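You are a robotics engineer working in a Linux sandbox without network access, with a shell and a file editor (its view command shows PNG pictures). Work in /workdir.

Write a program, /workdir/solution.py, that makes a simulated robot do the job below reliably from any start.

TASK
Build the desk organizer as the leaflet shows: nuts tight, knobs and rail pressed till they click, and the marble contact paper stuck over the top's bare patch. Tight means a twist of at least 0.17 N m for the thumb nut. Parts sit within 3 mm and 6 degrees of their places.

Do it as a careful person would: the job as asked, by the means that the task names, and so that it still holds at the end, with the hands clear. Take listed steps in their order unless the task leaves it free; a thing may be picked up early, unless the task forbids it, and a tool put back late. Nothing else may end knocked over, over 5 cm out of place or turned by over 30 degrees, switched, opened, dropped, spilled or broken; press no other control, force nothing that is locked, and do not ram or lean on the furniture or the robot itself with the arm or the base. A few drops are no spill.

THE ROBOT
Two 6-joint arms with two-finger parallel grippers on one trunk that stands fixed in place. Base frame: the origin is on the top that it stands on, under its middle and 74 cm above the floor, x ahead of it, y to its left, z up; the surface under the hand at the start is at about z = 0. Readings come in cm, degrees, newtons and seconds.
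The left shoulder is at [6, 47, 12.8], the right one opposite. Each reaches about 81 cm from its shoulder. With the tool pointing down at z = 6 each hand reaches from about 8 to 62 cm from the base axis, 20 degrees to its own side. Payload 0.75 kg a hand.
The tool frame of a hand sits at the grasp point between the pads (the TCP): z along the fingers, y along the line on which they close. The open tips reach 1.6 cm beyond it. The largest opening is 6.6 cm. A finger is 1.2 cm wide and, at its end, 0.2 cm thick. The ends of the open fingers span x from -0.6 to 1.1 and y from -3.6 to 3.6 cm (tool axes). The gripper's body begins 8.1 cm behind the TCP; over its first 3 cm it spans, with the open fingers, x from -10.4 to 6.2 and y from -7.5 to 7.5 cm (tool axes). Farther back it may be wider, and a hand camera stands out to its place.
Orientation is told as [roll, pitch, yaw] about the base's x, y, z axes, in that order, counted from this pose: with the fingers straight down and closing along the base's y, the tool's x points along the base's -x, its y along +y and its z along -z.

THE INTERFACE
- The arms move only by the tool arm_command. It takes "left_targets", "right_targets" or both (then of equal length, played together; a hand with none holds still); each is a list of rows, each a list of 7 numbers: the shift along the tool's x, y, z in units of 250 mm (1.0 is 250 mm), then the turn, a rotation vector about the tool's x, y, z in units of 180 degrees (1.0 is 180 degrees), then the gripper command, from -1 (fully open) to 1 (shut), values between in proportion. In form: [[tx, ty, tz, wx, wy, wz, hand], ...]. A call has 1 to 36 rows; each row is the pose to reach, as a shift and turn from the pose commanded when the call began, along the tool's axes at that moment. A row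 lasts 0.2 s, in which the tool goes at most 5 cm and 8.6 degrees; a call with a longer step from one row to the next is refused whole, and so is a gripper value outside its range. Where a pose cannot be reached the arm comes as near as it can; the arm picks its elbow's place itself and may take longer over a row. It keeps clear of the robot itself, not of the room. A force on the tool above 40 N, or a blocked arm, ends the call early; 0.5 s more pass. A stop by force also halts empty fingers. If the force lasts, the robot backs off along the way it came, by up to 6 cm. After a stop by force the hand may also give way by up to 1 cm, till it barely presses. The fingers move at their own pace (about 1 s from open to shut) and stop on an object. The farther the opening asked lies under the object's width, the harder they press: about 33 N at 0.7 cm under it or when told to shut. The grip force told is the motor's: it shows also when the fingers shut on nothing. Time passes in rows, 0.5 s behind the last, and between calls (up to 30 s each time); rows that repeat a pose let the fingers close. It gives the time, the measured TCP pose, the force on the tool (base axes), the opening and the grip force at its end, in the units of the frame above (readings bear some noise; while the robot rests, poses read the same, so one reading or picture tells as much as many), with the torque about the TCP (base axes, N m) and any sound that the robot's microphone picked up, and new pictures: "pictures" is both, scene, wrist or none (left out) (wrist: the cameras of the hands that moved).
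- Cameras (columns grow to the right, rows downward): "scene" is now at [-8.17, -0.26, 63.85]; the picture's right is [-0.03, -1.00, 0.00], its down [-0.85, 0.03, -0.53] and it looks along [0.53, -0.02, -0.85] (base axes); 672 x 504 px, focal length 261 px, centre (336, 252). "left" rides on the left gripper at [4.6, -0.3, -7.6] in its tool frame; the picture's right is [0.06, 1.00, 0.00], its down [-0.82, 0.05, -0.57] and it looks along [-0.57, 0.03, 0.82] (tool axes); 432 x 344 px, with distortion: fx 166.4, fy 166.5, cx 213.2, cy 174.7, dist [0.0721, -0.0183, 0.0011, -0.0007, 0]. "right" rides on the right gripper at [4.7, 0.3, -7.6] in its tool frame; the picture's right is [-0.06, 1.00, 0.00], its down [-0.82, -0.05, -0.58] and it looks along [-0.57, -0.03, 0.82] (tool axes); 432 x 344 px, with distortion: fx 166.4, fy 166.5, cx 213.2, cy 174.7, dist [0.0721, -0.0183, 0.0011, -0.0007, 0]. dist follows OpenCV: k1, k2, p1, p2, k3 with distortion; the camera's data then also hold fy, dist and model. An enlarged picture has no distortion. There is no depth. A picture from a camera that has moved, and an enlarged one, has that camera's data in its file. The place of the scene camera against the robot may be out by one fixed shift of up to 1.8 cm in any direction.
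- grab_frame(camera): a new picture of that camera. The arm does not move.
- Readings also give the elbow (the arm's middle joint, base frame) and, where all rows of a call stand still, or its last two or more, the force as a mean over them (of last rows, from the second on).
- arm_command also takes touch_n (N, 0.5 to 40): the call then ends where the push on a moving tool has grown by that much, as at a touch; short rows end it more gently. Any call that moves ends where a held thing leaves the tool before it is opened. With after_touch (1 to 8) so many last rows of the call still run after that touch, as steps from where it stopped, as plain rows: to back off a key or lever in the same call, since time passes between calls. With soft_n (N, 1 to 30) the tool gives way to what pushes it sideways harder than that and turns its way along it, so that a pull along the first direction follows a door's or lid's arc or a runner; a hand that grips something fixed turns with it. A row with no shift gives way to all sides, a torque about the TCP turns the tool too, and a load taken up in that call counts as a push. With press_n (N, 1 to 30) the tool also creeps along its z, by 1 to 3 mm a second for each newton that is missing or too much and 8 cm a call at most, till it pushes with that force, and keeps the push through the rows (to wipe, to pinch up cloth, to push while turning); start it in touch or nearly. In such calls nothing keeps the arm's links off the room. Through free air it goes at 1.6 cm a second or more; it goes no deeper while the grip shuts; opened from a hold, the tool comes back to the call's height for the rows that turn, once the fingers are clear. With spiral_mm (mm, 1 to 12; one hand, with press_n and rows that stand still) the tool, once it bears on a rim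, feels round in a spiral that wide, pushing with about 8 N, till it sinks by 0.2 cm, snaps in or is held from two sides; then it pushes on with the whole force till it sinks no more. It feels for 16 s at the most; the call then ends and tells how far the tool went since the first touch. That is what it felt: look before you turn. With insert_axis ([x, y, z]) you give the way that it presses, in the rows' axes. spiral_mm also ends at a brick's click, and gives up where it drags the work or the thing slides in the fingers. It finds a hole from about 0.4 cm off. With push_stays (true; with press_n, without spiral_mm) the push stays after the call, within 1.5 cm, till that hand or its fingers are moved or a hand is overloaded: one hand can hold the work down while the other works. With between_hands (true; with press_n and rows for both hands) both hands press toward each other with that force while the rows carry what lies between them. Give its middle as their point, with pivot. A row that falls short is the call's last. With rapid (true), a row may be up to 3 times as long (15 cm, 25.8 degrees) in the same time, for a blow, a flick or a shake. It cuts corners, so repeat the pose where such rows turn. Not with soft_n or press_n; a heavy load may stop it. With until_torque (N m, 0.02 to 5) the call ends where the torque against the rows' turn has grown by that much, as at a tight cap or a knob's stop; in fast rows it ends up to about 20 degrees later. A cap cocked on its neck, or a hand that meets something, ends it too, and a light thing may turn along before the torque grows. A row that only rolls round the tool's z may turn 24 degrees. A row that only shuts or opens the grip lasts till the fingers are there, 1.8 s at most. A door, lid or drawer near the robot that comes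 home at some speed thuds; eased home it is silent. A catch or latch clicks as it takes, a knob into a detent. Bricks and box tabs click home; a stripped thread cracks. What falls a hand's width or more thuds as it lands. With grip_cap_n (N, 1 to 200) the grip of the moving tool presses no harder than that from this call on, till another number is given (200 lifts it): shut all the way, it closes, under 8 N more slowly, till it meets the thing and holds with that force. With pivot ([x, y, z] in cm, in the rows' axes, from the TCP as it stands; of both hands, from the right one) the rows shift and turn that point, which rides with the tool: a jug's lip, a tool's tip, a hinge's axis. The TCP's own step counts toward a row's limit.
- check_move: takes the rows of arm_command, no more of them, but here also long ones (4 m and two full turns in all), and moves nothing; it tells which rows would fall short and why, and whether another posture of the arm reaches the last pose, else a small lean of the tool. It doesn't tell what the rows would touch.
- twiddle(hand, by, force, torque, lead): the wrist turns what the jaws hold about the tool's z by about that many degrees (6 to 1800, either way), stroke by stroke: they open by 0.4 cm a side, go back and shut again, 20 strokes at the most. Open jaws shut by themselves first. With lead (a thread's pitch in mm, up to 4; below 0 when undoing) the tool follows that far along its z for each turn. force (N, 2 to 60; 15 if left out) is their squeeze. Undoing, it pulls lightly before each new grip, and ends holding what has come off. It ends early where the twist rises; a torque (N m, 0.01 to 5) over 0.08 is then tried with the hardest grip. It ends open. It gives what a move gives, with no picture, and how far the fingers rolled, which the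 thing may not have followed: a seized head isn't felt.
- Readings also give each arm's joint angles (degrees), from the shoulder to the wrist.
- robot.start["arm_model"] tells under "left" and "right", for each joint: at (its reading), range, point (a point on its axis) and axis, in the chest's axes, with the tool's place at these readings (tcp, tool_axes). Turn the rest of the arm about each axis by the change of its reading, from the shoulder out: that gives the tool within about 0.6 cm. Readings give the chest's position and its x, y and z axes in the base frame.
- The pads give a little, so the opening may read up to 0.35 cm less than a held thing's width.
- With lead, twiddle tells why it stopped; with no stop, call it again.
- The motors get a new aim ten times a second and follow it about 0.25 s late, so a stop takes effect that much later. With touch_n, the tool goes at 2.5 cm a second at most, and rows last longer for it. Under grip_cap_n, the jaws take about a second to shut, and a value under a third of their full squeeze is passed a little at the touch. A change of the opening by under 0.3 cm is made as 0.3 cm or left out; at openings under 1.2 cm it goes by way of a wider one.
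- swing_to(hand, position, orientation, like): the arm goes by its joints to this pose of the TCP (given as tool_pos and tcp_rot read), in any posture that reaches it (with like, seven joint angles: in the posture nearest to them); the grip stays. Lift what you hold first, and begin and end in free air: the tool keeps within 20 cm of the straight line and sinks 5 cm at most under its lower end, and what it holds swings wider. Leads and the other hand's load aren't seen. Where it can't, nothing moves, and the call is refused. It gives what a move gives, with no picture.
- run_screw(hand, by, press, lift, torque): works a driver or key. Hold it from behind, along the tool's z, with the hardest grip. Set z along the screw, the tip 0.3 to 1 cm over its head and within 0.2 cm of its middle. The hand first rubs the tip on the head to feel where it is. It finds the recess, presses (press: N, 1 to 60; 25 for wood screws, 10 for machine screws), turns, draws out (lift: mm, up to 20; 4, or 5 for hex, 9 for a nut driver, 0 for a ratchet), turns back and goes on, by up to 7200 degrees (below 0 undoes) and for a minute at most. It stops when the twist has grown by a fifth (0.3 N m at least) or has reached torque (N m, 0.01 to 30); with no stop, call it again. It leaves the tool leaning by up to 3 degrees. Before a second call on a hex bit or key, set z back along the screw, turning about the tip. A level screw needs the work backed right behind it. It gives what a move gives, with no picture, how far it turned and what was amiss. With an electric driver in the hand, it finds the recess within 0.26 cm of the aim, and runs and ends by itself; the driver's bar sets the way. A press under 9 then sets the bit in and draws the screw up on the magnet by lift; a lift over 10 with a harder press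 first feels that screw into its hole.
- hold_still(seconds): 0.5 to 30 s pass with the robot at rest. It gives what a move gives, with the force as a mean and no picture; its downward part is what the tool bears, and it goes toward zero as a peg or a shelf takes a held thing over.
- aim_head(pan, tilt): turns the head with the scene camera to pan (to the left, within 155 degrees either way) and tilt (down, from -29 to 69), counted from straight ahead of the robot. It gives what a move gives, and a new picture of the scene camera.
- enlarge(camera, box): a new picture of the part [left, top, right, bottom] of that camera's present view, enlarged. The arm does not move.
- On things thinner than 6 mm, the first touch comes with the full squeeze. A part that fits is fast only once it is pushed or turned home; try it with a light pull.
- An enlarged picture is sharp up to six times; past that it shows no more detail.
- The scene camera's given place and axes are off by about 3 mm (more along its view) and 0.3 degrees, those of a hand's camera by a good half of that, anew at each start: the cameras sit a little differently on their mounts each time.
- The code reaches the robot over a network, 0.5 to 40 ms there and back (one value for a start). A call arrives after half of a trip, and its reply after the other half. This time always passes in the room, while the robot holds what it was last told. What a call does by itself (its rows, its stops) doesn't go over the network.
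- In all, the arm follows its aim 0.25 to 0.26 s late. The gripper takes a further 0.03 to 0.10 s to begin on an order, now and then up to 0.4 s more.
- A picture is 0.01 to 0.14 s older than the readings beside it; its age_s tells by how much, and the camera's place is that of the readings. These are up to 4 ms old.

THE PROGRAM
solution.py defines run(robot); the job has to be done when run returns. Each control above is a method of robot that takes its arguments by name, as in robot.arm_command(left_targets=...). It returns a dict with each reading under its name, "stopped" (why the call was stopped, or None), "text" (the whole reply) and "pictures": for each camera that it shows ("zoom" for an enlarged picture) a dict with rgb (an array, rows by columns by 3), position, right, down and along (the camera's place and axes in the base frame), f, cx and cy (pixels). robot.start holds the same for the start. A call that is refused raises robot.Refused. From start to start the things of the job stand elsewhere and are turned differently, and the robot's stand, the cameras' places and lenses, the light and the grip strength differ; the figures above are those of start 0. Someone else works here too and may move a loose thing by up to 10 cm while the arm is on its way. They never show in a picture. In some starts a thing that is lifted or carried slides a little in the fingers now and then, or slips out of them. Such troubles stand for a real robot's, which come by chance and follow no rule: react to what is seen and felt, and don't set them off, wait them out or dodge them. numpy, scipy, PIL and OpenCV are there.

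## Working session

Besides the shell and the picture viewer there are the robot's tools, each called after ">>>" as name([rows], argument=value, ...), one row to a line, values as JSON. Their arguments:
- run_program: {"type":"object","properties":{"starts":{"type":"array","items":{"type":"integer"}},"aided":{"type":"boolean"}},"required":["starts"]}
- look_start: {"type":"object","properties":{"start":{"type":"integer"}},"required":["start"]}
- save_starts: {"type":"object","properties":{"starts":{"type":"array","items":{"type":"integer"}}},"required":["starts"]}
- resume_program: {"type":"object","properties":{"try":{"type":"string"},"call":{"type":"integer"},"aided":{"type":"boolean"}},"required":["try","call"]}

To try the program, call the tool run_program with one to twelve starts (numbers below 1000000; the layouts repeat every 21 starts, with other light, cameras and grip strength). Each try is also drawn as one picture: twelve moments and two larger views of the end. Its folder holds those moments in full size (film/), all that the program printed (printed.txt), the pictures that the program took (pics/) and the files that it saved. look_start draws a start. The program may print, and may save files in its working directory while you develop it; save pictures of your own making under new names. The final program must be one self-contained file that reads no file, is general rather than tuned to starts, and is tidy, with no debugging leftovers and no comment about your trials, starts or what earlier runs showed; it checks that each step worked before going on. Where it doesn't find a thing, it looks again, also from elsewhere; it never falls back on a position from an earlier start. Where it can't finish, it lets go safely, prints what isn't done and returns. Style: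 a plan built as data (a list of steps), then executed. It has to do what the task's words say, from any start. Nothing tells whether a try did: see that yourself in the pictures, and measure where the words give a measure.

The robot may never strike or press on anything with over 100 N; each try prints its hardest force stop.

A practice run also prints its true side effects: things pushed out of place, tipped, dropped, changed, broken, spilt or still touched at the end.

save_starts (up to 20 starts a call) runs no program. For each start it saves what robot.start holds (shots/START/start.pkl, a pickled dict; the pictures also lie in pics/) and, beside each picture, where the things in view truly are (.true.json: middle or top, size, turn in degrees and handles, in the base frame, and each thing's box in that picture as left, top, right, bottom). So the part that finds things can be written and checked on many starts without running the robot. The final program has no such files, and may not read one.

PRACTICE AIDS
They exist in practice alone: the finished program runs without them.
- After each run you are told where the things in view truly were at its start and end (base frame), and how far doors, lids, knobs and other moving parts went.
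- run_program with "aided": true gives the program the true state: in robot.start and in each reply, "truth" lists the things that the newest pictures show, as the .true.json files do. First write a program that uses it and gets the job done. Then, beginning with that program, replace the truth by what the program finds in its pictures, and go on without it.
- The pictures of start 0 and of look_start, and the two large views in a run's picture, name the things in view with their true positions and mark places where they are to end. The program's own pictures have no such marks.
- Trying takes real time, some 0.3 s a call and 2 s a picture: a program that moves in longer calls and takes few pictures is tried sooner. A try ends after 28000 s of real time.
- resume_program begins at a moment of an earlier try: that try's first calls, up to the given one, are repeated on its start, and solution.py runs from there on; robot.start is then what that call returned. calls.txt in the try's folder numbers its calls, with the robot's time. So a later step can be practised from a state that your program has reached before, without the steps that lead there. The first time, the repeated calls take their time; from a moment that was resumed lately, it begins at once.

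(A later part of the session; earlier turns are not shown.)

View /workdir/m.png

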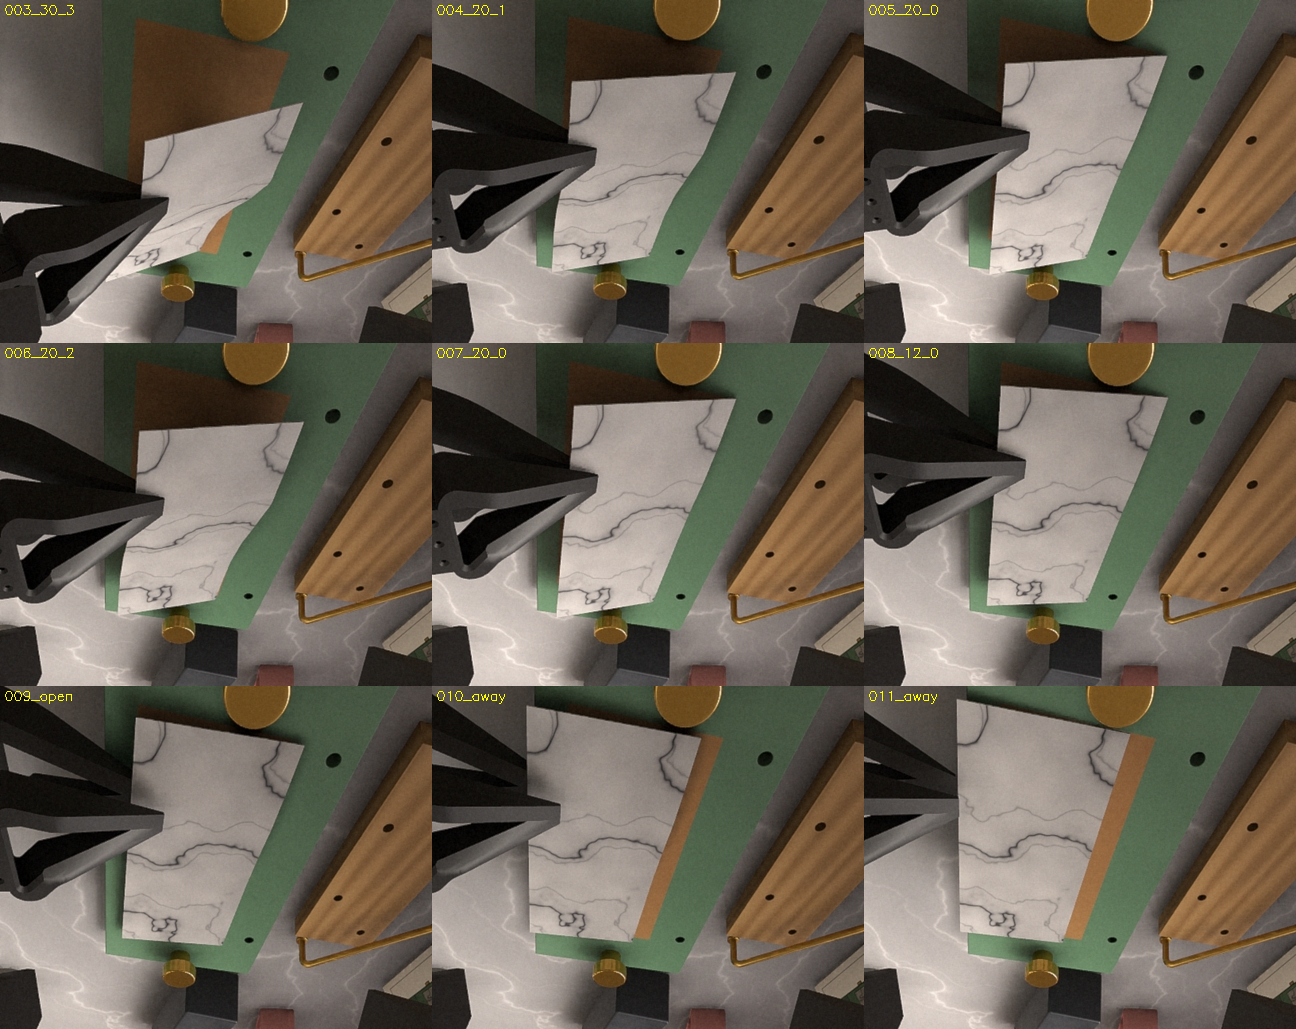

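```bash
cd /workdir; wc -l src/*.py dev/*.py; cat solution.py; cat src/a_geom.py src/c_parts.py
```

```text
   190 src/a_geom.py
   266 src/b_vision.py
   146 src/c_parts.py
   268 src/d_arm.py
   344 src/e_shop.py
   211 src/f_plan.py
   220 src/g_skills.py
   385 src/h_steps.py
   111 dev/boot.py
    37 dev/cal1.py
    29 dev/cal2.py
    29 dev/cal2b.py
    29 dev/cal3.py
    21 dev/col.py
    19 dev/col2.py
    15 dev/col3.py
    31 dev/devrun.py
    36 dev/dims.py
    28 dev/dims2.py
     6 dev/ed.py
    78 dev/fake.py
    16 dev/fing.py
    29 dev/fing2.py
    16 dev/h.py
    16 dev/k.py
    22 dev/map.py
    14 dev/pole.py
    24 dev/rep.py
    10 dev/st.py
    13 dev/t.py
    22 dev/util.py
     5 dev/v1.py
    25 dev/why.py
  2711 total
import sys;sys.path.insert(0,'/workdir/dev')
from devrun import *
def run(robot):
    desk=load(robot,'/workdir/runs/025_start0/end.pkl');L,R=desk.arms
    part=desk.of_kind('paper')[0];place=desk.base.pose@PLAN[10].seat
    c,stop,leave,_=best_leg(desk,part,seat_site('paper',place))
    arm,hold=stop.arm,stop.hold;retire(desk,L);print(hold.tool[:3,2],apply(hold.tool,PAD),len(stop.blockers))
    for b in stop.blockers: park(desk,b,stop.shadow()+[work_space(desk.base.pose)])
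    approach(desk, stop, stop.tool @ shift(z=-3.5), 2.9)
    focus=part.corners()
    desk.watch(L,focus,part.pose[:3,0])
    def tell(name,pic=True):
        tr=desk.robot.grab_frame(camera='left')['truth'];B=[t for t in tr if t['name']=='top panel'];B=flat_pose(*B[0]['centre'][:2],B[0]['yaw']) if B and pic else np.eye(4)
        print(name,desk.robot.n,[(apply(inv(B),t['centre']).round(1).tolist(),round(t['yaw']-yaw_of(B)),t['tilt'],t['foot_top_z']) for t in tr if 'paper' in t['name'] or 'peel' in t['name'] and not pic],arm.width,arm.heard)
        if pic: snap(desk,focus,[L],name,3)
    desk.measure([desk.look(part.corners(), eye, 1.5) for eye in (arm, None)], {part: 1.0})
    T = part.pose @ hold.tool
    arm.opening = 1.6
    arm.move(T @ shift(z=-3), T, speed=6)
    arm.settle(T, PAD, tolerance(T[:3, 2], 0.08, 0.15, 0.7), 2)
    arm.grip(0.0);tell('grip',0)
    part.grasp=turn_about(PAD, EX, PAPER_PITCH * np.sign(hold.tool[2, 1]))@inv(hold.tool);arm.held,arm.hold=part,hold
    for h in (1.5,2.5,3.5,4.5,6): arm.move(lifted(T,h),speed=4);tell(f'up{h}',0)
    retire(desk,L)
    tool=lambda o: place@o@inv(part.grasp)
    approach(desk,leave,lifted(leave.tool,6))
    arm.move(tool(page(30, 3)), rest=2)
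    focus=part.corners(place@page(30,.5));desk.watch(L,focus,unit(place[:3,0]+place[:3,1]))
    for a,h in ((30,3),(20,1),(20,0),(20,2),(20,0),(12,0)):
        arm.move(tool(page(a,h)),speed=3,rest=2);tell(f'{a}_{h}')
    arm.held=None;arm.grip(1.2);tell('open')
    for k in range(2): arm.move(pose(-1.7 * unit(arm.tool[:3, 2] * [1, 1, 0])) @ arm.tool, speed=3,rest=2);tell('away')
    arm.move(lifted(arm.tool,3));part.seat=PLAN[10].seat;desk.set_base(desk.base.pose);save(desk,'end')
import contextlib
import copy
import functools
import itertools
from dataclasses import dataclass, field

import cv2
import numpy as np
from scipy.spatial.transform import Rotation

cv2.setNumThreads(1)

# ----------------------------------------------------------------------------
# Geometry. Lengths are in cm, angles in degrees, poses are 4 x 4 matrices.
# ----------------------------------------------------------------------------

EX, EY, EZ = np.eye(3)
TOOL_DOWN = np.diag([-1.0, 1.0, -1.0, 1.0])
norm = np.linalg.norm


def unit(v):
    v = np.asarray(v, float)
    return v / np.maximum(norm(v, axis=-1, keepdims=True), 1e-12)


def cross(a, b):
    return np.array([a[1] * b[2] - a[2] * b[1], a[2] * b[0] - a[0] * b[2], a[0] * b[1] - a[1] * b[0]])


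def wrap(angle, period=360.0):
    return (angle + period / 2) % period - period / 2


def rotation(rotvec):
    return cv2.Rodrigues(np.radians(np.asarray(rotvec, float)))[0]


def rotvec_of(matrix):
    skew = np.array([matrix[2, 1] - matrix[1, 2], matrix[0, 2] - matrix[2, 0], matrix[1, 0] - matrix[0, 1]]) / 2
    cosine = (matrix[0, 0] + matrix[1, 1] + matrix[2, 2] - 1) / 2
    if cosine < -0.9:
        return Rotation.from_matrix(matrix[:3, :3]).as_rotvec(degrees=True)
    sine = max(norm(skew), 1e-12)
    return skew * np.degrees(np.arctan2(sine, cosine)) / sine


def pose(position=(0, 0, 0), axes=None):
    out = np.eye(4)
    out[:3, 3] = position
    if axes is not None:
        out[:3, :3] = axes[:3, :3]
    return out


def shift(x=0.0, y=0.0, z=0.0):
    return pose((x, y, z))


def turn(axis, angle):
    return pose(axes=rotation(np.asarray(axis, float) * angle))


def turn_about(point, axis, angle):
    return pose(point) @ turn(axis, angle) @ pose(-np.asarray(point, float))


def flat_pose(x, y, yaw, z=0.0):
    return shift(x, y, z) @ turn(EZ, yaw)


def frame(position, z_axis, y_axis):
    """The pose with this z axis and its y axis as near as can be to y_axis."""
    z = unit(z_axis)
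    x = unit(cross(y_axis, z))
    return pose(position, np.column_stack([x, cross(z, x), z]))


def inv(T):
    return pose(-T[:3, :3].T @ T[:3, 3], T[:3, :3].T)


def apply(T, points):
    return np.asarray(points, float) @ T[:3, :3].T + T[:3, 3]


def yaw_of(T):
    return float(np.degrees(np.arctan2(T[1, 0], T[0, 0])))


def angle_between(a, b):
    return float(np.degrees(np.arccos(np.clip(unit(a) @ unit(b), -1, 1))))


def twist(six):
    """The pose of a shift and a rotation vector."""
    return pose(six[:3], rotation(six[3:]))


def twist_of(T):
    return np.concatenate([T[:3, 3], rotvec_of(T)])


def gap(A, B):
    """Distance and angle between two poses."""
    six = twist_of(inv(A) @ B)
    return float(norm(six[:3])), float(norm(six[3:]))


def blend(A, B, share):
    return A @ twist(share * twist_of(inv(A) @ B))


def lifted(T, height):
    return shift(z=height) @ T


def grid_points(low, high, spacing):
    """Points on the surface of a box."""
    lines = [np.linspace(a, b, int(np.ceil((b - a) / spacing)) + 1) for a, b in zip(low, high)]
    points = np.array(list(itertools.product(*lines)))
    return points[((points == low) | (points == high)).any(axis=1)]


class Kinematics:
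    """Forward and inverse kinematics of one arm, sized from the robot's own arm model."""

    JOINTS = [0, 1, 3, 4, 5, 6]

    def __init__(self, model, chest):
        points = np.array(model["point"], float)[self.JOINTS] + chest
        at = np.array(model["at"], float)[self.JOINTS]
        upper = points[2] - points[1]
        self.limits = np.array(model["range"], float)[self.JOINTS]
        self.sense = float(np.sign(model["axis"][0][2]))
        self.shoulder = points[1]
        self.upper = norm(upper)
        self.crank = np.degrees(np.arctan2(upper @ turn(EZ, self.sense * at[0])[:3, 0], upper[2])) - at[1]
        self.fore = norm(points[4] - points[2])
        self.hand = norm(np.array(model["tcp"]) + chest - points[4])

    def chain(self, q):
        """The tool's pose, and a point on each joint's axis and its direction."""
        waist = rotation(EZ * self.sense * q[0])
        fore = waist @ rotation(EY * (q[1] + q[2]))
        wrist = fore @ rotation(EZ * self.sense * q[3]) @ rotation(EY * q[4])
        elbow = self.shoulder + self.upper * (waist @ rotation(EY * (q[1] + self.crank)))[:, 2]
        centre = elbow + self.fore * fore[:, 2]
        tool = pose(centre + self.hand * wrist[:, 2], wrist @ rotation(EZ * self.sense * q[5]))
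        points = [self.shoulder, self.shoulder, elbow, centre, centre, centre]
        axes = [self.sense * EZ, waist[:, 1], waist[:, 1],
                self.sense * fore[:, 2], wrist[:, 1], self.sense * wrist[:, 2]]
        return tool, np.array(points), np.array(axes)

    def forward(self, q):
        return self.chain(q)[0]

    def jacobian(self, q):
        """Shift and turn of the tool, in base axes, for a degree at each joint."""
        tool, points, axes = self.chain(q)
        return np.vstack([np.radians(np.cross(axes, tool[:3, 3] - points)).T, axes.T])

    def postures(self, T, margin=0.0):
        """All sets of joint angles that reach a pose, at least margin inside their ranges."""
        reach = T[:3, 3] - self.hand * T[:3, 2] - self.shoulder
        bend = (reach @ reach - self.upper ** 2 - self.fore ** 2) / (2 * self.upper * self.fore)
        if abs(bend) >= 1:
            return []
        bend = np.arccos(bend)
        heading = np.degrees(np.arctan2(reach[1], reach[0]))
        lean = np.degrees(np.arctan2(np.hypot(reach[0], reach[1]), reach[2])
                          - np.arctan2(self.fore * np.sin(bend), self.upper + self.fore * np.cos(bend)))
        bend = np.degrees(bend)
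        W = (rotation(EZ * heading) @ rotation(EY * (lean + bend))).T @ T[:3, :3]
        roll, pitch, spin = np.degrees([np.arctan2(W[1, 2], W[0, 2]), np.arccos(np.clip(W[2, 2], -1, 1)),
                                        np.arctan2(W[2, 1], -W[2, 0])])
        found = []
        for flip in (0.0, 180.0):
            q = np.array([self.sense * heading, lean - self.crank, bend + self.crank,
                          self.sense * wrap(roll + flip), -pitch if flip else pitch, self.sense * wrap(spin + flip)])
            if self.slack(q) >= margin:
                found.append(q)
        return found

    def nearest(self, T, q, margin=-30.0):
        """The joint angles for a pose that lie nearest to q, or None."""
        return min(self.postures(T, margin), key=lambda p: norm(p - q), default=None)

    def slack(self, q):
        return float(np.minimum(q - self.limits[:, 0], self.limits[:, 1] - q).min())
from b_vision import *


# ----------------------------------------------------------------------------
# The kit: colours, shapes, and where the leaflet puts each part.
# The base's x runs towards the cups, its y towards the back.
# ----------------------------------------------------------------------------

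def ramp(value, low, high):
    return np.clip((value - low) / (high - low), 0, 1)


def green(log):
    return ramp(log[..., 1] - log[..., 0], 0.05, 0.13) * ramp(log[..., 1] - log[..., 2], -0.07, 0.0)


def pink(log):
    return ramp(log[..., 0] - 2 * log[..., 1] + log[..., 2], 0.08, 0.16) * ramp(log[..., 0] - log[..., 1], 0.08, 0.16)


def yellow(log):
    return ramp(2 * log[..., 1] - log[..., 0] - log[..., 2], 0.1, 0.25) * ramp(log[..., 0] - log[..., 1], -0.04, 0.06)


def brass(log):
    return np.maximum(yellow(log), 0.8 * ramp(log[..., 1], np.log(215), np.log(240)))


COLOURS = {"upright": green, "drawer": pink, "nut": brass, "knob": brass, "rail": brass}

ROUND = ("nut", "knob", "tall cup", "short cup")
SMALL = (*ROUND, "rail", "drawer")
PANELS = ("upright", "back", "top")
DECK = 1.6
SLOT_DEPTH = 0.6
MIDDLE = -3.4
STUD_X = 10.2
STUD_TOP = 8.4
ROOF = DECK - SLOT_DEPTH + 5.6 + 0.8
RAIL_Y = 4.6
PATCH_Y = -1.0
PEG = 0.7
TOP_SEAT = shift(MIDDLE, 0, ROOF - 0.4)
PAPER_EDGE = np.array([0, 3.7, 0])


def make_base():
    shape = Shape(0.5).box(np.array([0, 0, DECK - 0.6]), [31, 12, 1.2])
    for k in (-1, 0, 1):
        shape.rectangle(shift(MIDDLE + 8 * k, -0.4, DECK), 0.88, 9.48)
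    shape.rectangle(shift(MIDDLE, 4.9, DECK), 16.88, 0.47)
    for k in (-1, 1):
        shape.circle(shift(12.5, 2.9 * k, DECK), 2.25)
        x = MIDDLE + STUD_X * k
        for low, high in itertools.pairwise([DECK + 0.3, *np.linspace(ROOF, STUD_TOP - 0.2, 5)]):
            shape.rod([x, 0, low], [x, 0, high], 0.26)
        shape.solid([x, 0, STUD_TOP / 2], [0.35, 0.35, STUD_TOP])
    return shape


def make_top():
    shape = Shape(0.5).box(np.zeros(3), [22.8, 11.6, 0.8]).rectangle(shift(0, PATCH_Y, 0.4), 15.0, 6.8)
    for k in (-1, 1):
        shape.circle(shift(STUD_X * k, 0, 0.4), 0.38).circle(shift(7 * k, RAIL_Y, 0.4), 0.34)
    return shape


def make_drawer():
    """x across, y towards the open side, z out of the front."""
    shape = Shape(0.35).box(np.array([0, 0, 4.4]), [7, 4.7, 0.9]).box(np.array([0, -0.2, -0.45]), [7, 4.3, 8.8])
    return shape.circle(shift(z=4.85), 0.34).rectangle(frame([0, 1.95, -0.25], EY, EZ), 6.2, 8.4)


def lathe(shape, profile, x=0.0):
    """Adds round pieces (bottom, top, radius) on an upright axis."""
    for low, high, radius in profile:
        shape.rod([x, 0, low], [x, 0, high], radius)
        shape.circle(shift(x, 0, high), radius, rim=True).circle(shift(x, 0, low) @ TOOL_DOWN, radius, rim=True)
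        for yaw in (0, 45, 90, 135):
            shape.boxes.append((flat_pose(x, 0, yaw, (low + high) / 2),
                                np.array([0.92 * radius, 0.38 * radius, (high - low) / 2])))
    return shape


def make_cup(height):
    return lathe(Shape(0.3), [(0, height, 2.2)]).circle(shift(z=height), 1.9)


def make_rail():
    shape = Shape(0.2).rod([-6.2, 0, 3.8], [6.2, 0, 3.8], 0.3).solid([0, 0, 3.8], [14, 0.42, 0.42])
    for x in (-7, 7):
        shape.rod([x, 0, 0.9], [x, 0, 3.1], 0.3).solid([x, 0, 2.3], [0.42, 0.42, 3])
        lathe(shape, [(0.05, PEG, 0.29), (PEG, 0.9, 0.55)], x)
    return shape


def make_fingers():
    shape = Shape(0.12)
    for s in (-1, 1):
        low, high = (-0.1, 3.307 * s, 1.6), (0.815, 3.307 * s, 1.6)
        shape.line(low, high, -s * EY, EZ).line(low, (-1.3, 3.63 * s, -1.5), -s * EY, np.array([-0.9, 0, 0.4]))
        shape.line((0.815, 3.507 * s, 1.6), (1.206, 4.6 * s, -0.5), EX, np.array([0, 0.8 * s, 0.6]))
    return shape


SHAPES = {
    "base": make_base(),
    "upright": Shape(0.3).box(np.zeros(3), [9.4, 0.8, 5.6]),
    "back": Shape(0.3).box(np.zeros(3), [16.8, 0.4, 5.6]),
    "top": make_top(),
    "nut": lathe(Shape(0.15), [(0, 1.1, 0.79), (1.12, 2.06, 1.23)]),
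    "paper": Shape(0.4).rectangle(np.eye(4), 15.6, 7.4).rectangle(TOOL_DOWN, 15.6, 7.4).solid([0, 0, 0], [15.6, 7.4, 0.05]),
    "rail": make_rail(),
    "drawer": make_drawer(),
    "knob": lathe(Shape(0.12), [(0.05, PEG, 0.29), (PEG, 0.9, 0.65), (1.72, 2.54, 0.88)]).rod([0, 0, 1.1], [0, 0, 1.7], 0.4),
    "tall cup": make_cup(9.0),
    "short cup": make_cup(4.5),
    "rack": Shape(0.6).box(np.array([0, -6.8, 1.15]), [22.8, 17.2, 2.3]),
    "stand": Shape(0.5).box(np.array([0, 0, 3.0]), [16.8, 5.6, 6.0]),
    "block": Shape(0.5).box(np.array([0, 0, 0.9]), [17.0, 7.0, 1.8]),
}
FINGERS = make_fingers()
BULK = {kind: np.concatenate([apply(box, grid_points(-half, half, 2.0)) for box, half in shape.boxes[::2 if kind in ROUND else 1]])
        for kind, shape in SHAPES.items()}
# How a part may be put down on the desk.
STANCES = {"drawer": [shift(z=4.85), shift(z=2.35) @ turn(EX, 90)], "rail": [np.eye(4), shift(0, 2, 0.62) @ turn(EX, 95)]}


@dataclass(eq=False)
class Part:
    """A thing on the desk. It lies at pose, or sits at seat on the base, or is held at grasp in a hand."""
    kind: str
    pose: np.ndarray
    seat: np.ndarray = None
    grasp: np.ndarray = None

    @property
    def shape(self):
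        return SHAPES[self.kind]

    def bulk(self, place):
        """Points all over the part."""
        return apply(place, BULK[self.kind])

    def corners(self, place=None):
        return apply(self.pose if place is None else place, self.shape.rows[::3, 0])
```

```bash
cd /workdir; cat src/b_vision.py
```

```text
from a_geom import *


# ----------------------------------------------------------------------------
# Seeing: pictures with their cameras, shapes made of edges, and the fit of one to the other.
# ----------------------------------------------------------------------------

def camera_pose(picture):
    axes = np.column_stack([picture["right"], picture["down"], picture["along"]])
    return pose(picture["position"], Rotation.from_matrix(axes).as_matrix())


class View:
    """A picture without distortion, and the pose of its camera as well as it is known."""

    def __init__(self, picture, camera):
        self.pose = camera
        self.f = float(picture["f"])
        self.centre = np.array([picture["cx"], picture["cy"]]) - 0.5
        self.rgb = picture["rgb"]
        if "dist" in picture:
            lens = np.array([[self.f, 0, self.centre[0]], [0, self.f, self.centre[1]], [0, 0, 1]])
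            self.rgb = cv2.undistort(self.rgb, lens, np.asarray(picture["dist"], float))
        self.size = np.array(self.rgb.shape[1::-1])
        self.white = np.ones(3, np.float32)
        self.masked = None
        self._log = None

    @property
    def log(self):
        """Logarithm of the white-balanced picture."""
        if self._log is None:
            self._log = np.log(cv2.GaussianBlur(self.rgb.astype(np.float32), (0, 0), 0.7) / self.white + 8)
        return self._log

    def pixels(self, seen):
        """Pixels of points that are given in the camera's frame."""
        return self.centre + self.f * seen[..., :2] / np.maximum(seen[..., 2:], 0.2)

    def project(self, points):
        return self.pixels(apply(inv(self.pose), points))

    def rays(self, pixels):
        flat = (np.asarray(pixels, float) - self.centre) / self.f
        return np.concatenate([flat, np.ones_like(flat[..., :1])], axis=-1) @ self.pose[:3, :3].T

    def on_level(self, pixels, height):
        rays = self.rays(pixels)
        return self.pose[:3, 3] + rays * (height - self.pose[2, 3]) / np.minimum(rays[..., 2:], -1e-3)

    def holds(self, pixels, border=0):
        return np.all((pixels >= border) & (pixels <= self.size - 1 - border), axis=-1)


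def sample(image, pixels):
    pixels = np.asarray(pixels, np.float32)
    grid = pixels.reshape(len(pixels), -1, 2)
    values = cv2.remap(image, grid, None, cv2.INTER_LINEAR, borderMode=cv2.BORDER_REPLICATE)
    return values.reshape(pixels.shape[:-1] + image.shape[2:])


def behind_boxes(points, eye, boxes):
    """Which points are hidden from the eye by any of the boxes (pose, half sizes)."""
    hidden = np.zeros(len(points), bool)
    for place, half in boxes:
        back = inv(place)
        start = apply(back, eye)
        way = apply(back, points) - start
        way[np.abs(way) < 1e-9] = 1e-9
        a, b = (-half - start) / way, (half - start) / way
        enter, leave = np.minimum(a, b).max(axis=1), np.maximum(a, b).min(axis=1)
        hidden |= (enter < leave) & (leave > 0) & (enter < 1)
    return hidden


class Shape:
    """The edges by which a part is recognised, and the boxes by which it hides others."""

    def __init__(self, spacing=0.4):
        self.spacing = spacing
        self.rows = np.zeros((0, 4, 3))
        self.rods = []
        self.boxes = []

    def add(self, points, tangents, face_a, face_b):
        self.rows = np.concatenate([self.rows, np.stack(np.broadcast_arrays(points, tangents, face_a, face_b), 1)])
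        return self

    def steps(self, length):
        count = max(2, int(round(length / self.spacing)))
        return ((np.arange(count) + 0.5) / count)[:, None]

    def line(self, a, b, face_a, face_b):
        a, b = np.array(a, float), np.array(b, float)
        return self.add(a + self.steps(norm(b - a)) * (b - a), unit(b - a), face_a, face_b)

    def rectangle(self, place, width, height):
        """An outline that lies in a face, which looks along the z axis of place."""
        corners = apply(place, np.array([[-1, -1, 0], [1, -1, 0], [1, 1, 0], [-1, 1, 0]]) * [width / 2, height / 2, 0])
        for k in range(4):
            self.line(corners[k - 1], corners[k], place[:3, 2], place[:3, 2])
        return self

    def circle(self, place, radius, rim=False):
        """A circle in a face; a rim is also seen from the side."""
        angles = 2 * np.pi * self.steps(max(2 * np.pi * radius, 16 * self.spacing))
        out = np.cos(angles) * place[:3, 0] + np.sin(angles) * place[:3, 1]
        return self.add(place[:3, 3] + radius * out, np.cross(place[:3, 2], out), place[:3, 2],
                        out if rim else place[:3, 2])

    def rod(self, a, b, radius, end_radius=None):
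        self.rods.append((np.array(a, float), np.array(b, float), radius, end_radius or radius))
        return self

    def solid(self, centre, size):
        self.boxes.append((pose(centre), np.array(size, float) / 2))
        return self

    def box(self, centre, size):
        half = np.diag(size) / 2
        for k, s, t in itertools.product(range(3), (-1, 1), (-1, 1)):
            middle = centre + s * half[k - 1] + t * half[k - 2]
            self.line(middle - half[k], middle + half[k], s * unit(half[k - 1]), t * unit(half[k - 2]))
        return self.solid(centre, size)

    def blocks(self, place, margin=0.1):
        return [(place @ box, half + margin) for box, half in self.boxes]

    def outline(self, eye):
        """Points and tangents of the edges in sight, and the way out where an edge bounds the part."""
        points, tangents, face_a, face_b = self.rows.transpose(1, 0, 2)
        sight = unit(eye - points)
        a, b = (sight * face_a).sum(1), (sight * face_b).sum(1)
        keep = (np.maximum(a, b) > 0.02) & ((np.minimum(a, b) <= 0) | (np.minimum(a, b) > 0.08))
        outward = (face_a + face_b) * (np.minimum(a, b) <= 0)[:, None]
        parts = [(points[keep], tangents[keep], outward[keep])]
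        for start, end, radius, end_radius in self.rods:
            axis, share = unit(end - start), self.steps(norm(end - start))
            across = eye - start - axis * (axis @ (eye - start))
            level = radius + (end_radius - radius) * (axis @ (eye - start)) / norm(end - start)
            near = level / max(norm(across), 1e-6)
            for side in (-1, 1) if abs(near) < 0.9 else ():
                out = near * unit(across) + side * np.sqrt(1 - near ** 2) * np.cross(axis, unit(across))
                first, last = start + radius * out, end + end_radius * out
                parts.append(np.broadcast_arrays(first + share * (last - first), unit(last - first), out))
        points, tangents, outward = (np.concatenate(column) for column in zip(*parts))
        keep = ~behind_boxes(points, eye, self.blocks(np.eye(4), -0.02))
        return points[keep], tangents[keep], outward[keep]


@dataclass
class Sighting:
    """One shape in one view. place and camera give their poses from the numbers being fitted."""
    view: View
    shape: Shape
    place: object
    camera: object = None
    blocks: list = field(default_factory=list)
    colour: object = None
    own: list = None
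    count: int = 0
    support: float = 0.0

    def relative(self, x):
        return inv(self.camera(x) if self.camera else self.view.pose) @ self.place(x)

    def search(self, x, reach):
        """Looks for edges across the outline, up to reach cm to either side of it."""
        view, T = self.view, self.relative(x)
        eye = inv(T)[:3, 3]
        points, tangents, outward = self.shape.outline(eye)
        seen = apply(T, points)
        pixels = view.pixels(seen)
        along = view.pixels(apply(T, points + 0.01 * tangents)) - pixels
        keep = view.holds(pixels, 4) & (seen[:, 2] > 1) & (norm(along, axis=1) > 0.002 * view.f / seen[:, 2])
        keep &= ~behind_boxes(apply(self.place(x), points), apply(self.place(x), eye), self.blocks)
        if view.masked is not None and keep.any():
            keep &= sample(view.masked, pixels) == 0
        self.points, self.origins, self.count = points[keep], pixels[keep], int(keep.sum())
        if not self.count:
            return
        self.scale = view.f / np.median(seen[keep, 2])
        self.reach = reach = int(np.clip(reach * self.scale + 0.5, 3, 60))
        along = unit(along[keep])
        self.normals = along[:, ::-1] * [1, -1]
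        side = np.sign(((view.pixels(apply(T, self.points + 0.01 * outward[keep])) - self.origins)
                        * self.normals).sum(1).round(7))
        self.normals[side < 0] *= -1
        offsets = np.arange(-reach - 3, reach + 3.1, 0.5 if reach < 8 else 1.0)
        lines = self.origins[:, None] + offsets[:, None] * self.normals[:, None]
        profile = np.mean([sample(view.log, lines + k * along[:, None]) for k in (-1.5, 0, 1.5)], axis=0)
        slope = np.gradient(profile, offsets, axis=1)
        grey = slope.mean(axis=2, keepdims=True)
        steep = np.sqrt(grey[..., 0] ** 2 + 3 * ((slope - grey) ** 2).sum(axis=2))
        before, after = np.roll(steep, 1, axis=1), np.roll(steep, -1, axis=1)
        strength = np.tanh(steep / 0.06) * (steep > 0.012) * (steep >= before) * (steep > after)
        strength *= (np.abs(offsets) <= reach) * (0.4 + 0.6 * steep / (steep.max(axis=1, keepdims=True) + 1e-9))
        if self.colour:
            match, step = self.colour(profile), int(2.5 / (offsets[1] - offsets[0]))
            inner, outer = np.roll(match, step, axis=1), np.roll(match, -step, axis=1)
            strength *= np.where(side[:, None] == 0, np.maximum(inner, outer), inner * (1 - 0.5 * outer))
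        best = np.argsort(-strength, axis=1)[:, :6]
        peak = offsets + (offsets[1] - offsets[0]) * (before - after) / np.minimum(2 * (before + after - 2 * steep), -1e-9)
        self.offsets = np.clip(np.take_along_axis(peak, best, 1), -reach - 1, reach + 1)
        self.strength = np.take_along_axis(strength, best, 1)

    def linearised(self, x):
        """How far the outline has moved across itself since the search, and how each number moves it."""
        def across(numbers):
            return ((self.view.pixels(apply(self.relative(numbers), self.points)) - self.origins) * self.normals).sum(1)

        now, jacobian = across(x), np.zeros((self.count, len(x)))
        for k in self.own or range(len(x)):
            jacobian[:, k] = (across(x + 1e-3 * (np.arange(len(x)) == k)) - now) / 1e-3
        return now, jacobian

    def equations(self, x, share):
        """Normal equations that draw the outline to the edges found within this share of the reach."""
        if not self.count:
            self.support = 0.0
            return 0.0, 0.0
        now, jacobian = self.linearised(x)
        blur = max(share * self.reach, 0.8)
        misses = self.offsets - now[:, None]
        odds = self.strength * np.exp(-0.5 * (misses / blur) ** 2)
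        self.miss = (odds ** 2 * misses).sum(1) / ((odds ** 2).sum(1) + 1e-30)
        self.trust = odds.max(1) / (odds.max(1) + 0.08)
        self.support = float(np.mean(self.trust > 0.4))
        weighted = jacobian * (self.trust / (4 * blur ** 2))[:, None]
        return weighted.T @ jacobian, weighted.T @ self.miss


def support(sightings):
    """The share of the outlines that lies on edges."""
    return sum(s.support * s.count for s in sightings) / (sum(s.count for s in sightings) + 3)


def fit(sightings, spread, reaches, start=None):
    """The numbers, expected within spread of zero, at which the shapes lie on their edges; and how well they are known."""
    prior = np.diag(1 / np.square(np.asarray(spread, float)))
    x = np.zeros(len(prior)) if start is None else np.array(start, float)
    for reach in reaches:
        for sighting in sightings:
            sighting.search(x, reach)
        for share in (0.55, 0.37, 0.25):
            equations = [sighting.equations(x, share) for sighting in sightings]
            information = sum(e[0] for e in equations) + 0 * prior
            x = x + np.linalg.solve(information + prior, sum(e[1] for e in equations) - prior @ x)
    return x, information


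def scan(sightings, x, spans, reach):
    """Tries all values of some numbers (index: span) that move the outline by up to reach cm, and keeps the best."""
    grid = np.array(list(itertools.product(np.linspace(-1, 1, 15), repeat=len(spans))), np.float32)
    steps, score = grid * np.float32(list(spans.values())), 0 * grid[:, 0]
    for sighting in sightings:
        sighting.search(x, 1.3 * reach)
        if sighting.count:
            skip = 1 + sighting.count // 70
            moved = steps @ np.float32(sighting.linearised(x)[1][::skip, list(spans)]).T
            misses = np.float32(sighting.offsets[::skip].T[:, None]) - moved
            width = np.float32(max(1.5, 0.15 * reach * sighting.scale))
            score += skip * (np.float32(sighting.strength[::skip].T[:, None]) / (1 + (misses / width) ** 2)).max(0).sum(1)
    x = x.copy()
    x[list(spans)] += steps[np.argmax((score + 1) * (1 - 0.03 * (grid ** 2).sum(1)))]
    return x
```

```bash
cd /workdir; cat src/d_arm.py
```

```text
from c_parts import *


# ----------------------------------------------------------------------------
# One arm: its calibration, its bulk, and moves that make up for sag and friction.
# ----------------------------------------------------------------------------

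OPEN = 6.6
PAD = np.array([0.3, 0.0, 0.8])
TIP = np.array([0.35, 0.0, 1.6])
CORNERS = np.array(list(itertools.product((-1, 1), repeat=3)), float)
# A finger in sections: z, x from, x to, and its inner and outer face counted from the pad.
FINGER = np.array([[1.6, -0.2, 0.85, 0.0, 0.25], [0.6, -0.6, 1.1, 0.0, 0.6], [-1.5, -1.3, 1.5, 0.2, 1.5],
                   [-4.5, -2.6, 2.5, 0.4, 2.6], [-6.5, -3.4, 2.9, 0.4, 2.9], [-8.1, -2.6, 2.4, 0.4, 2.9]])
# The rest of the hand, as boxes from corner to corner: slide, camera, camera mount and wrist.
HAND_BOXES = np.array([[[-2.8, -7.5, -11.3], [3.0, 7.5, -8.1]], [[3.0, -1.4, -9.8], [6.2, 1.4, -7.2]],
                       [[-10.4, -2.6, -15.5], [-2.8, 2.6, -10.0]], [[-3.0, -2.8, -23.0], [2.8, 2.8, -11.3]]])


class Trouble(Exception):
    """A step did not go as meant."""


def finger_points(opening, side, levels=FINGER[:, 0]):
    low, high, inner, outer = (np.interp(-levels, -FINGER[:, 0], FINGER[:, k]) for k in range(1, 5))
    return np.concatenate([np.column_stack([x, side * (opening / 2 + y), levels])
                           for x in (low, (low + high) / 2, high) for y in (inner, outer)])


HAND_POINTS = np.concatenate([grid_points(low, high, 1.9) for low, high in HAND_BOXES])


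@functools.lru_cache(maxsize=None)
def hand_points(opening):
    """Points all over the hand, and the room that each of them needs."""
    levels = np.array([1.6, 1.1, 0.6, 0.0, -0.7, -1.5, -2.4, -3.4, -4.5, -5.5, -6.5])
    fingers = np.concatenate([finger_points(opening, side, levels) for side in (-1, 1)])
    return np.concatenate([fingers, HAND_POINTS]), np.append(0.025 * (1.6 - fingers[:, 2]), [0.8] * len(HAND_POINTS))


def beam(a, b, half_width):
    """The box around a link from a to b."""
    return frame((a + b) / 2, b - a, cross(EZ, b - a) + 1e-6), np.array([half_width, half_width, norm(b - a) / 2])


def tolerance(axis, across, along, angle):
    """Weights for errors in a pose: one for so many cm across or along an axis, or for so many degrees."""
    weights = np.diag([1 / across] * 3 + [1 / angle] * 3)
    weights[:3, :3] += np.outer(axis, axis) * (1 / along - 1 / across)
    return weights


class Arm:
    # Unknowns of the calibration: joint offsets, shift and tilt of the arm's foot, pose of its camera.
    SPREAD = np.array([1.2, 0.6, 0.5, 3.5, 2.5, 2.5, 0.25, 0.25, 0.25, 0.1, 0.1, 0.17, 0.17, 0.25, 0.17, 0.17, 0.17])
    # Degrees by which each joint trails its command: through friction, and per newton metre of weight.
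    BAND = np.array([0.2, 0.55, 0.3, 0.08, 0.06, 0.27])
    GIVE = np.array([0.35, 0.16, 0.16, 0.7, 0.45, 1.0])
    REST = np.array([-20.0, -25.0, 92.0, 0.0, 110.0, 0.0])

    def __init__(self, robot, name):
        self.robot, self.name = robot, name
        start = robot.start
        self.kin = Kinematics(start["arm_model"][name], np.array(start["chest position"]))
        self.errors = np.zeros(len(self.SPREAD))
        self.held = self.hold = self.exit = self.partner = None
        self.heard = ""
        self.read(start)
        self.mount = inv(self.kin.forward(self.q)) @ camera_pose(start["pictures"][name])
        self.opening = OPEN
        self.forget_aim()

    # -- where it is --

    def read(self, reply):
        axes = Rotation.from_euler("xyz", reply[self.name + "_tcp_rot"], degrees=True).as_matrix()
        self.q = np.array(reply[self.name + "_joint angles"], float)[Kinematics.JOINTS]
        finer = self.kin.nearest(pose(reply[self.name + "_tool_pos"], axes) @ TOOL_DOWN, self.q)
        if finer is not None and np.abs(finer - self.q).max() < 3:
            self.q = finer
        self.width = reply[self.name + "_grip_width"]
        self.heard += " ".join(line for line in reply["text"].splitlines() if line.startswith("heard"))
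        self.tool = self.tool_at(self.q)
        if self.held:
            self.held.pose = self.tool @ self.held.grasp

    def foot(self, errors):
        return twist(np.append(errors[6:11], 0))

    def tool_at(self, q, errors=None):
        errors = self.errors if errors is None else errors
        return self.foot(errors) @ self.kin.forward(q + errors[:6])

    def camera_in_hand(self, errors=None):
        return self.mount @ twist((self.errors if errors is None else errors)[11:])

    def postures(self, T, margin=5.0):
        found = [q - self.errors[:6] for q in self.kin.postures(inv(self.foot(self.errors)) @ T, margin)]
        return [q for q in found if q[2] > 22 and self.kin.slack(q) > margin / 2]

    def solve(self, T, near, within=100):
        """The joint angles for a pose close to the posture near, or None."""
        found = [q for q in self.postures(T, 1.0) if np.abs(q - near).max() < within]
        return min(found, key=lambda q: norm(q - near), default=None)

    def follow(self, poses, q):
        """Joint angles along straight lines through the poses, or None where they cannot be reached."""
        path, last = [], self.tool_at(q)
        for T in poses:
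            distance, angle = gap(last, T)
            count = int(max(distance / 2.5, angle / 8)) + 1
            for k in range(count):
                q = self.solve(blend(last, T, (k + 1) / count), q)
                if q is None:
                    return None
                path.append(q)
            last = T
        return path

    def links(self, q):
        _, points, _ = self.kin.chain(q + self.errors[:6])
        return [beam(points[1], points[2], 4.5), beam(points[2], points[3], 3.6)]

    def body(self, q, local):
        """These points of the hand and twelve along the forearm, in a posture; and a few along the middle of both."""
        tool, joints, _ = self.kin.chain(q + self.errors[:6])
        tool = self.foot(self.errors) @ tool
        forearm = np.linspace(joints[2], apply(tool, [0, 0, -20]), 12)
        return np.vstack([apply(tool, local), forearm]), np.vstack([forearm, apply(tool, [[0, 0, -11], [0, 0, -3]])])

    def boxes(self):
        """The boxes that the arm fills now."""
        reach = self.width / 2 + 2.5
        corners = [*HAND_BOXES, [[-2.6, -reach, -8.1], [2.5, reach, -1.5]],
                   [[-1, 1.3 - reach, -1.5], [1.3, reach - 1.3, 1.6]]]
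        return [(self.tool @ pose(np.mean(c, axis=0)), np.ptp(c, axis=0) / 2) for c in corners] + self.links(self.q)

    # -- moving --

    def sag(self, q):
        tool, points, axes = self.kin.chain(q)
        centres = np.array([(points[1] + 2 * points[2]) / 3, 0.4 * points[2] + 0.6 * points[3],
                            points[3] + 9 * tool[:3, 2]])
        weights = np.array([7.8, 7.2, 7.4]) * (np.arange(6)[:, None] <= [1, 2, 4])
        levers = (weights[..., None] * (centres - points[:, None])).sum(axis=1) / 100
        return -self.GIVE * (axes[:, 0] * levers[:, 1] - axes[:, 1] * levers[:, 0])

    def forget_aim(self):
        """After a call that chose its own way, the last command is taken to be where the arm rests."""
        self.goal, self.side, self.bias = self.q.copy(), np.zeros(6), np.zeros(6)
        self.aim = self.kin.forward(self.q - self.sag(self.q))
        self.aim_known = False

    def send(self, aims, **options):
        """One call with these commanded poses as its rows."""
        grip = float(np.clip(1 - 2 * self.opening / OPEN, -1, 1))
        rows = [(twist_of(inv(self.aim) @ T) / [25, 25, 25, 180, 180, 180]).tolist() + [grip] for T in aims]
        reply = self.robot.arm_command(**{self.name + "_targets": rows}, **options)
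        self.aim = aims[-1]
        for arm in (self, self.partner):
            arm.read(reply)
        if reply["stopped"] or "press_n" in options:
            self.forget_aim()
        if "now the measured one" in (reply["stopped"] or ""):
            self.aim = self.kin.forward(self.q)
        return reply

    def play(self, path, speed=22.0, rest=0, exact=False, **options):
        """Runs through a list of joint angles at speed cm/s at most."""
        aims, place = [], self.kin.forward(self.goal)
        path, lengths = np.array([self.goal, *path]), [0.0]
        for before, q in zip(path, path[1:]):
            last, place = place, self.kin.forward(q)
            distance, angle = gap(last, place)
            lengths.append(lengths[-1] + max(distance / (0.2 * speed), angle / 7.5, np.abs(q - before).max() / 10, 1e-6))
            lengths[-1] = np.ceil(lengths[-1]) if exact else lengths[-1]
        for length in np.linspace(0, lengths[-1], int(np.ceil(lengths[-1])) + 1)[1:]:
            q = np.array([np.interp(length, lengths, column) for column in path.T])
            self.side = np.clip(self.side + (q - self.goal) / 0.03, -1, 1)
            self.bias *= np.exp(-np.abs(q - self.goal).max() / 30)
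            self.goal = q
            last, aim = aims[-1] if aims else self.aim, self.kin.forward(q - self.sag(q) + self.BAND * self.side + self.bias)
            distance, angle = gap(last, aim)
            count = int(max(distance / 4.9, angle / 8.5)) + 1
            aims += [blend(last, aim, (k + 1) / count) for k in range(count)]
        aims += aims[-1:] * rest
        for first in range(0, len(aims), 36):
            reply = self.send(aims[first:first + 36], **options)
            if reply["stopped"] and not options:
                raise Trouble(f"the {self.name} arm was stopped: {reply['stopped']}")
            if reply["stopped"]:
                break
        return reply

    def swing(self, q):
        aim = self.kin.forward(q - self.sag(q))
        angles = Rotation.from_matrix((aim @ TOOL_DOWN)[:3, :3]).as_euler("xyz", degrees=True)
        self.read(self.robot.swing_to(hand=self.name, position=aim[:3, 3].tolist(), orientation=angles.tolist(),
                                      like=np.insert(q, 2, 0).tolist()))
        self.forget_aim()
        self.goal, self.aim, self.aim_known = q.copy(), aim, True

    def move(self, *poses, speed=10.0, **options):
        """Goes in straight lines through the poses."""
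        path = self.follow(poses, self.goal)
        if path is None:
            raise Trouble(f"the {self.name} arm does not reach that far")
        return self.play(path, speed, exact=True, **options)

    def levers(self, point):
        """Shift of a point of the tool, and turn of the tool, for a degree at each joint."""
        jacobian = self.kin.jacobian(self.q + self.errors[:6])
        jacobian[:3] += np.radians(np.cross(jacobian[3:].T, self.tool[:3, :3] @ point)).T
        return jacobian

    def surest_step(self, change, point, weights):
        """The joint step for a small change of pose that leaves the least to the joints' friction."""
        choices, levers, wanted = [], weights @ self.levers(point), weights @ change
        for moved in itertools.product((0, 1), (0, 1), (0, 1), (1,), (1,), (0, 1)):
            effect = levers * moved
            step = np.linalg.solve(effect.T @ effect + 0.3 * np.eye(6), effect.T @ wanted)
            doubt = (0.03 + 0.3 * self.BAND * (step * self.side < 0)) * norm(effect, axis=0)
            choices.append((norm(wanted - effect @ step) ** 2 + doubt @ doubt, step))
        return min(choices, key=lambda choice: choice[0])[1]

    def settle(self, T, point, weights, tries=4):
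        """Nudges the arm till a point of the tool is where the pose T puts it."""
        for _ in range(tries):
            miss = np.concatenate([apply(T, point) - apply(self.tool, point), rotvec_of(T @ inv(self.tool))])
            self.bias = np.clip(self.bias + self.goal - self.q, -1.5, 1.5)
            self.goal = self.q.copy()
            if np.abs(weights @ miss).max() < 1:
                return
            self.play([self.q + self.surest_step(miss, point, weights)], rest=1)

    def nudge(self, point, changes, weights):
        """Shifts a point of the tool and turns the tool by a few small amounts, all counted from the present goal."""
        steps = [self.surest_step(np.resize(np.append(change, [0] * 3), 6), point, weights) for change in changes]
        self.play([self.goal + step for step in steps], speed=2, exact=True)

    def back_off(self, distance):
        """Draws the hand back along its fingers, as straight as the arm can."""
        path = self.follow([self.tool @ shift(z=-distance)], self.goal)
        change = np.append(-distance * self.tool[:3, 2], np.zeros(3))
        self.play(path or [self.q + self.surest_step(change, TIP, tolerance(EZ, 0.2, 0.2, 3))], 6)

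    def push(self, point, force, rows=4):
        """Winds up the joints so that a point of the tool pushes with this force; the next move ends it."""
        wind = self.GIVE * (force @ self.levers(point)[:3]) / np.radians(100)
        aim = self.kin.forward(self.q - self.sag(self.q) + self.bias + wind + self.BAND * np.clip(10 * wind, -1, 1))
        self.goal = self.q.copy()
        return self.send([blend(self.aim, aim, (k + 1) / rows) for k in range(rows)])

    @property
    def rolled(self):
        return self.kin.sense * self.q[5]

    def roll(self, angle, step=22.0, **options):
        """Turns the hand about its own axis."""
        count = int(abs(angle) / step) + 1
        self.goal[5] += self.kin.sense * angle
        self.side[5] = np.sign(self.kin.sense * angle)
        return self.send([self.aim @ turn(EZ, angle * (k + 1) / count) for k in range(count)], **options)

    def grip(self, opening, **options):
        self.opening = opening
        self.send([self.aim] * 2, **options)
        return self.width
```

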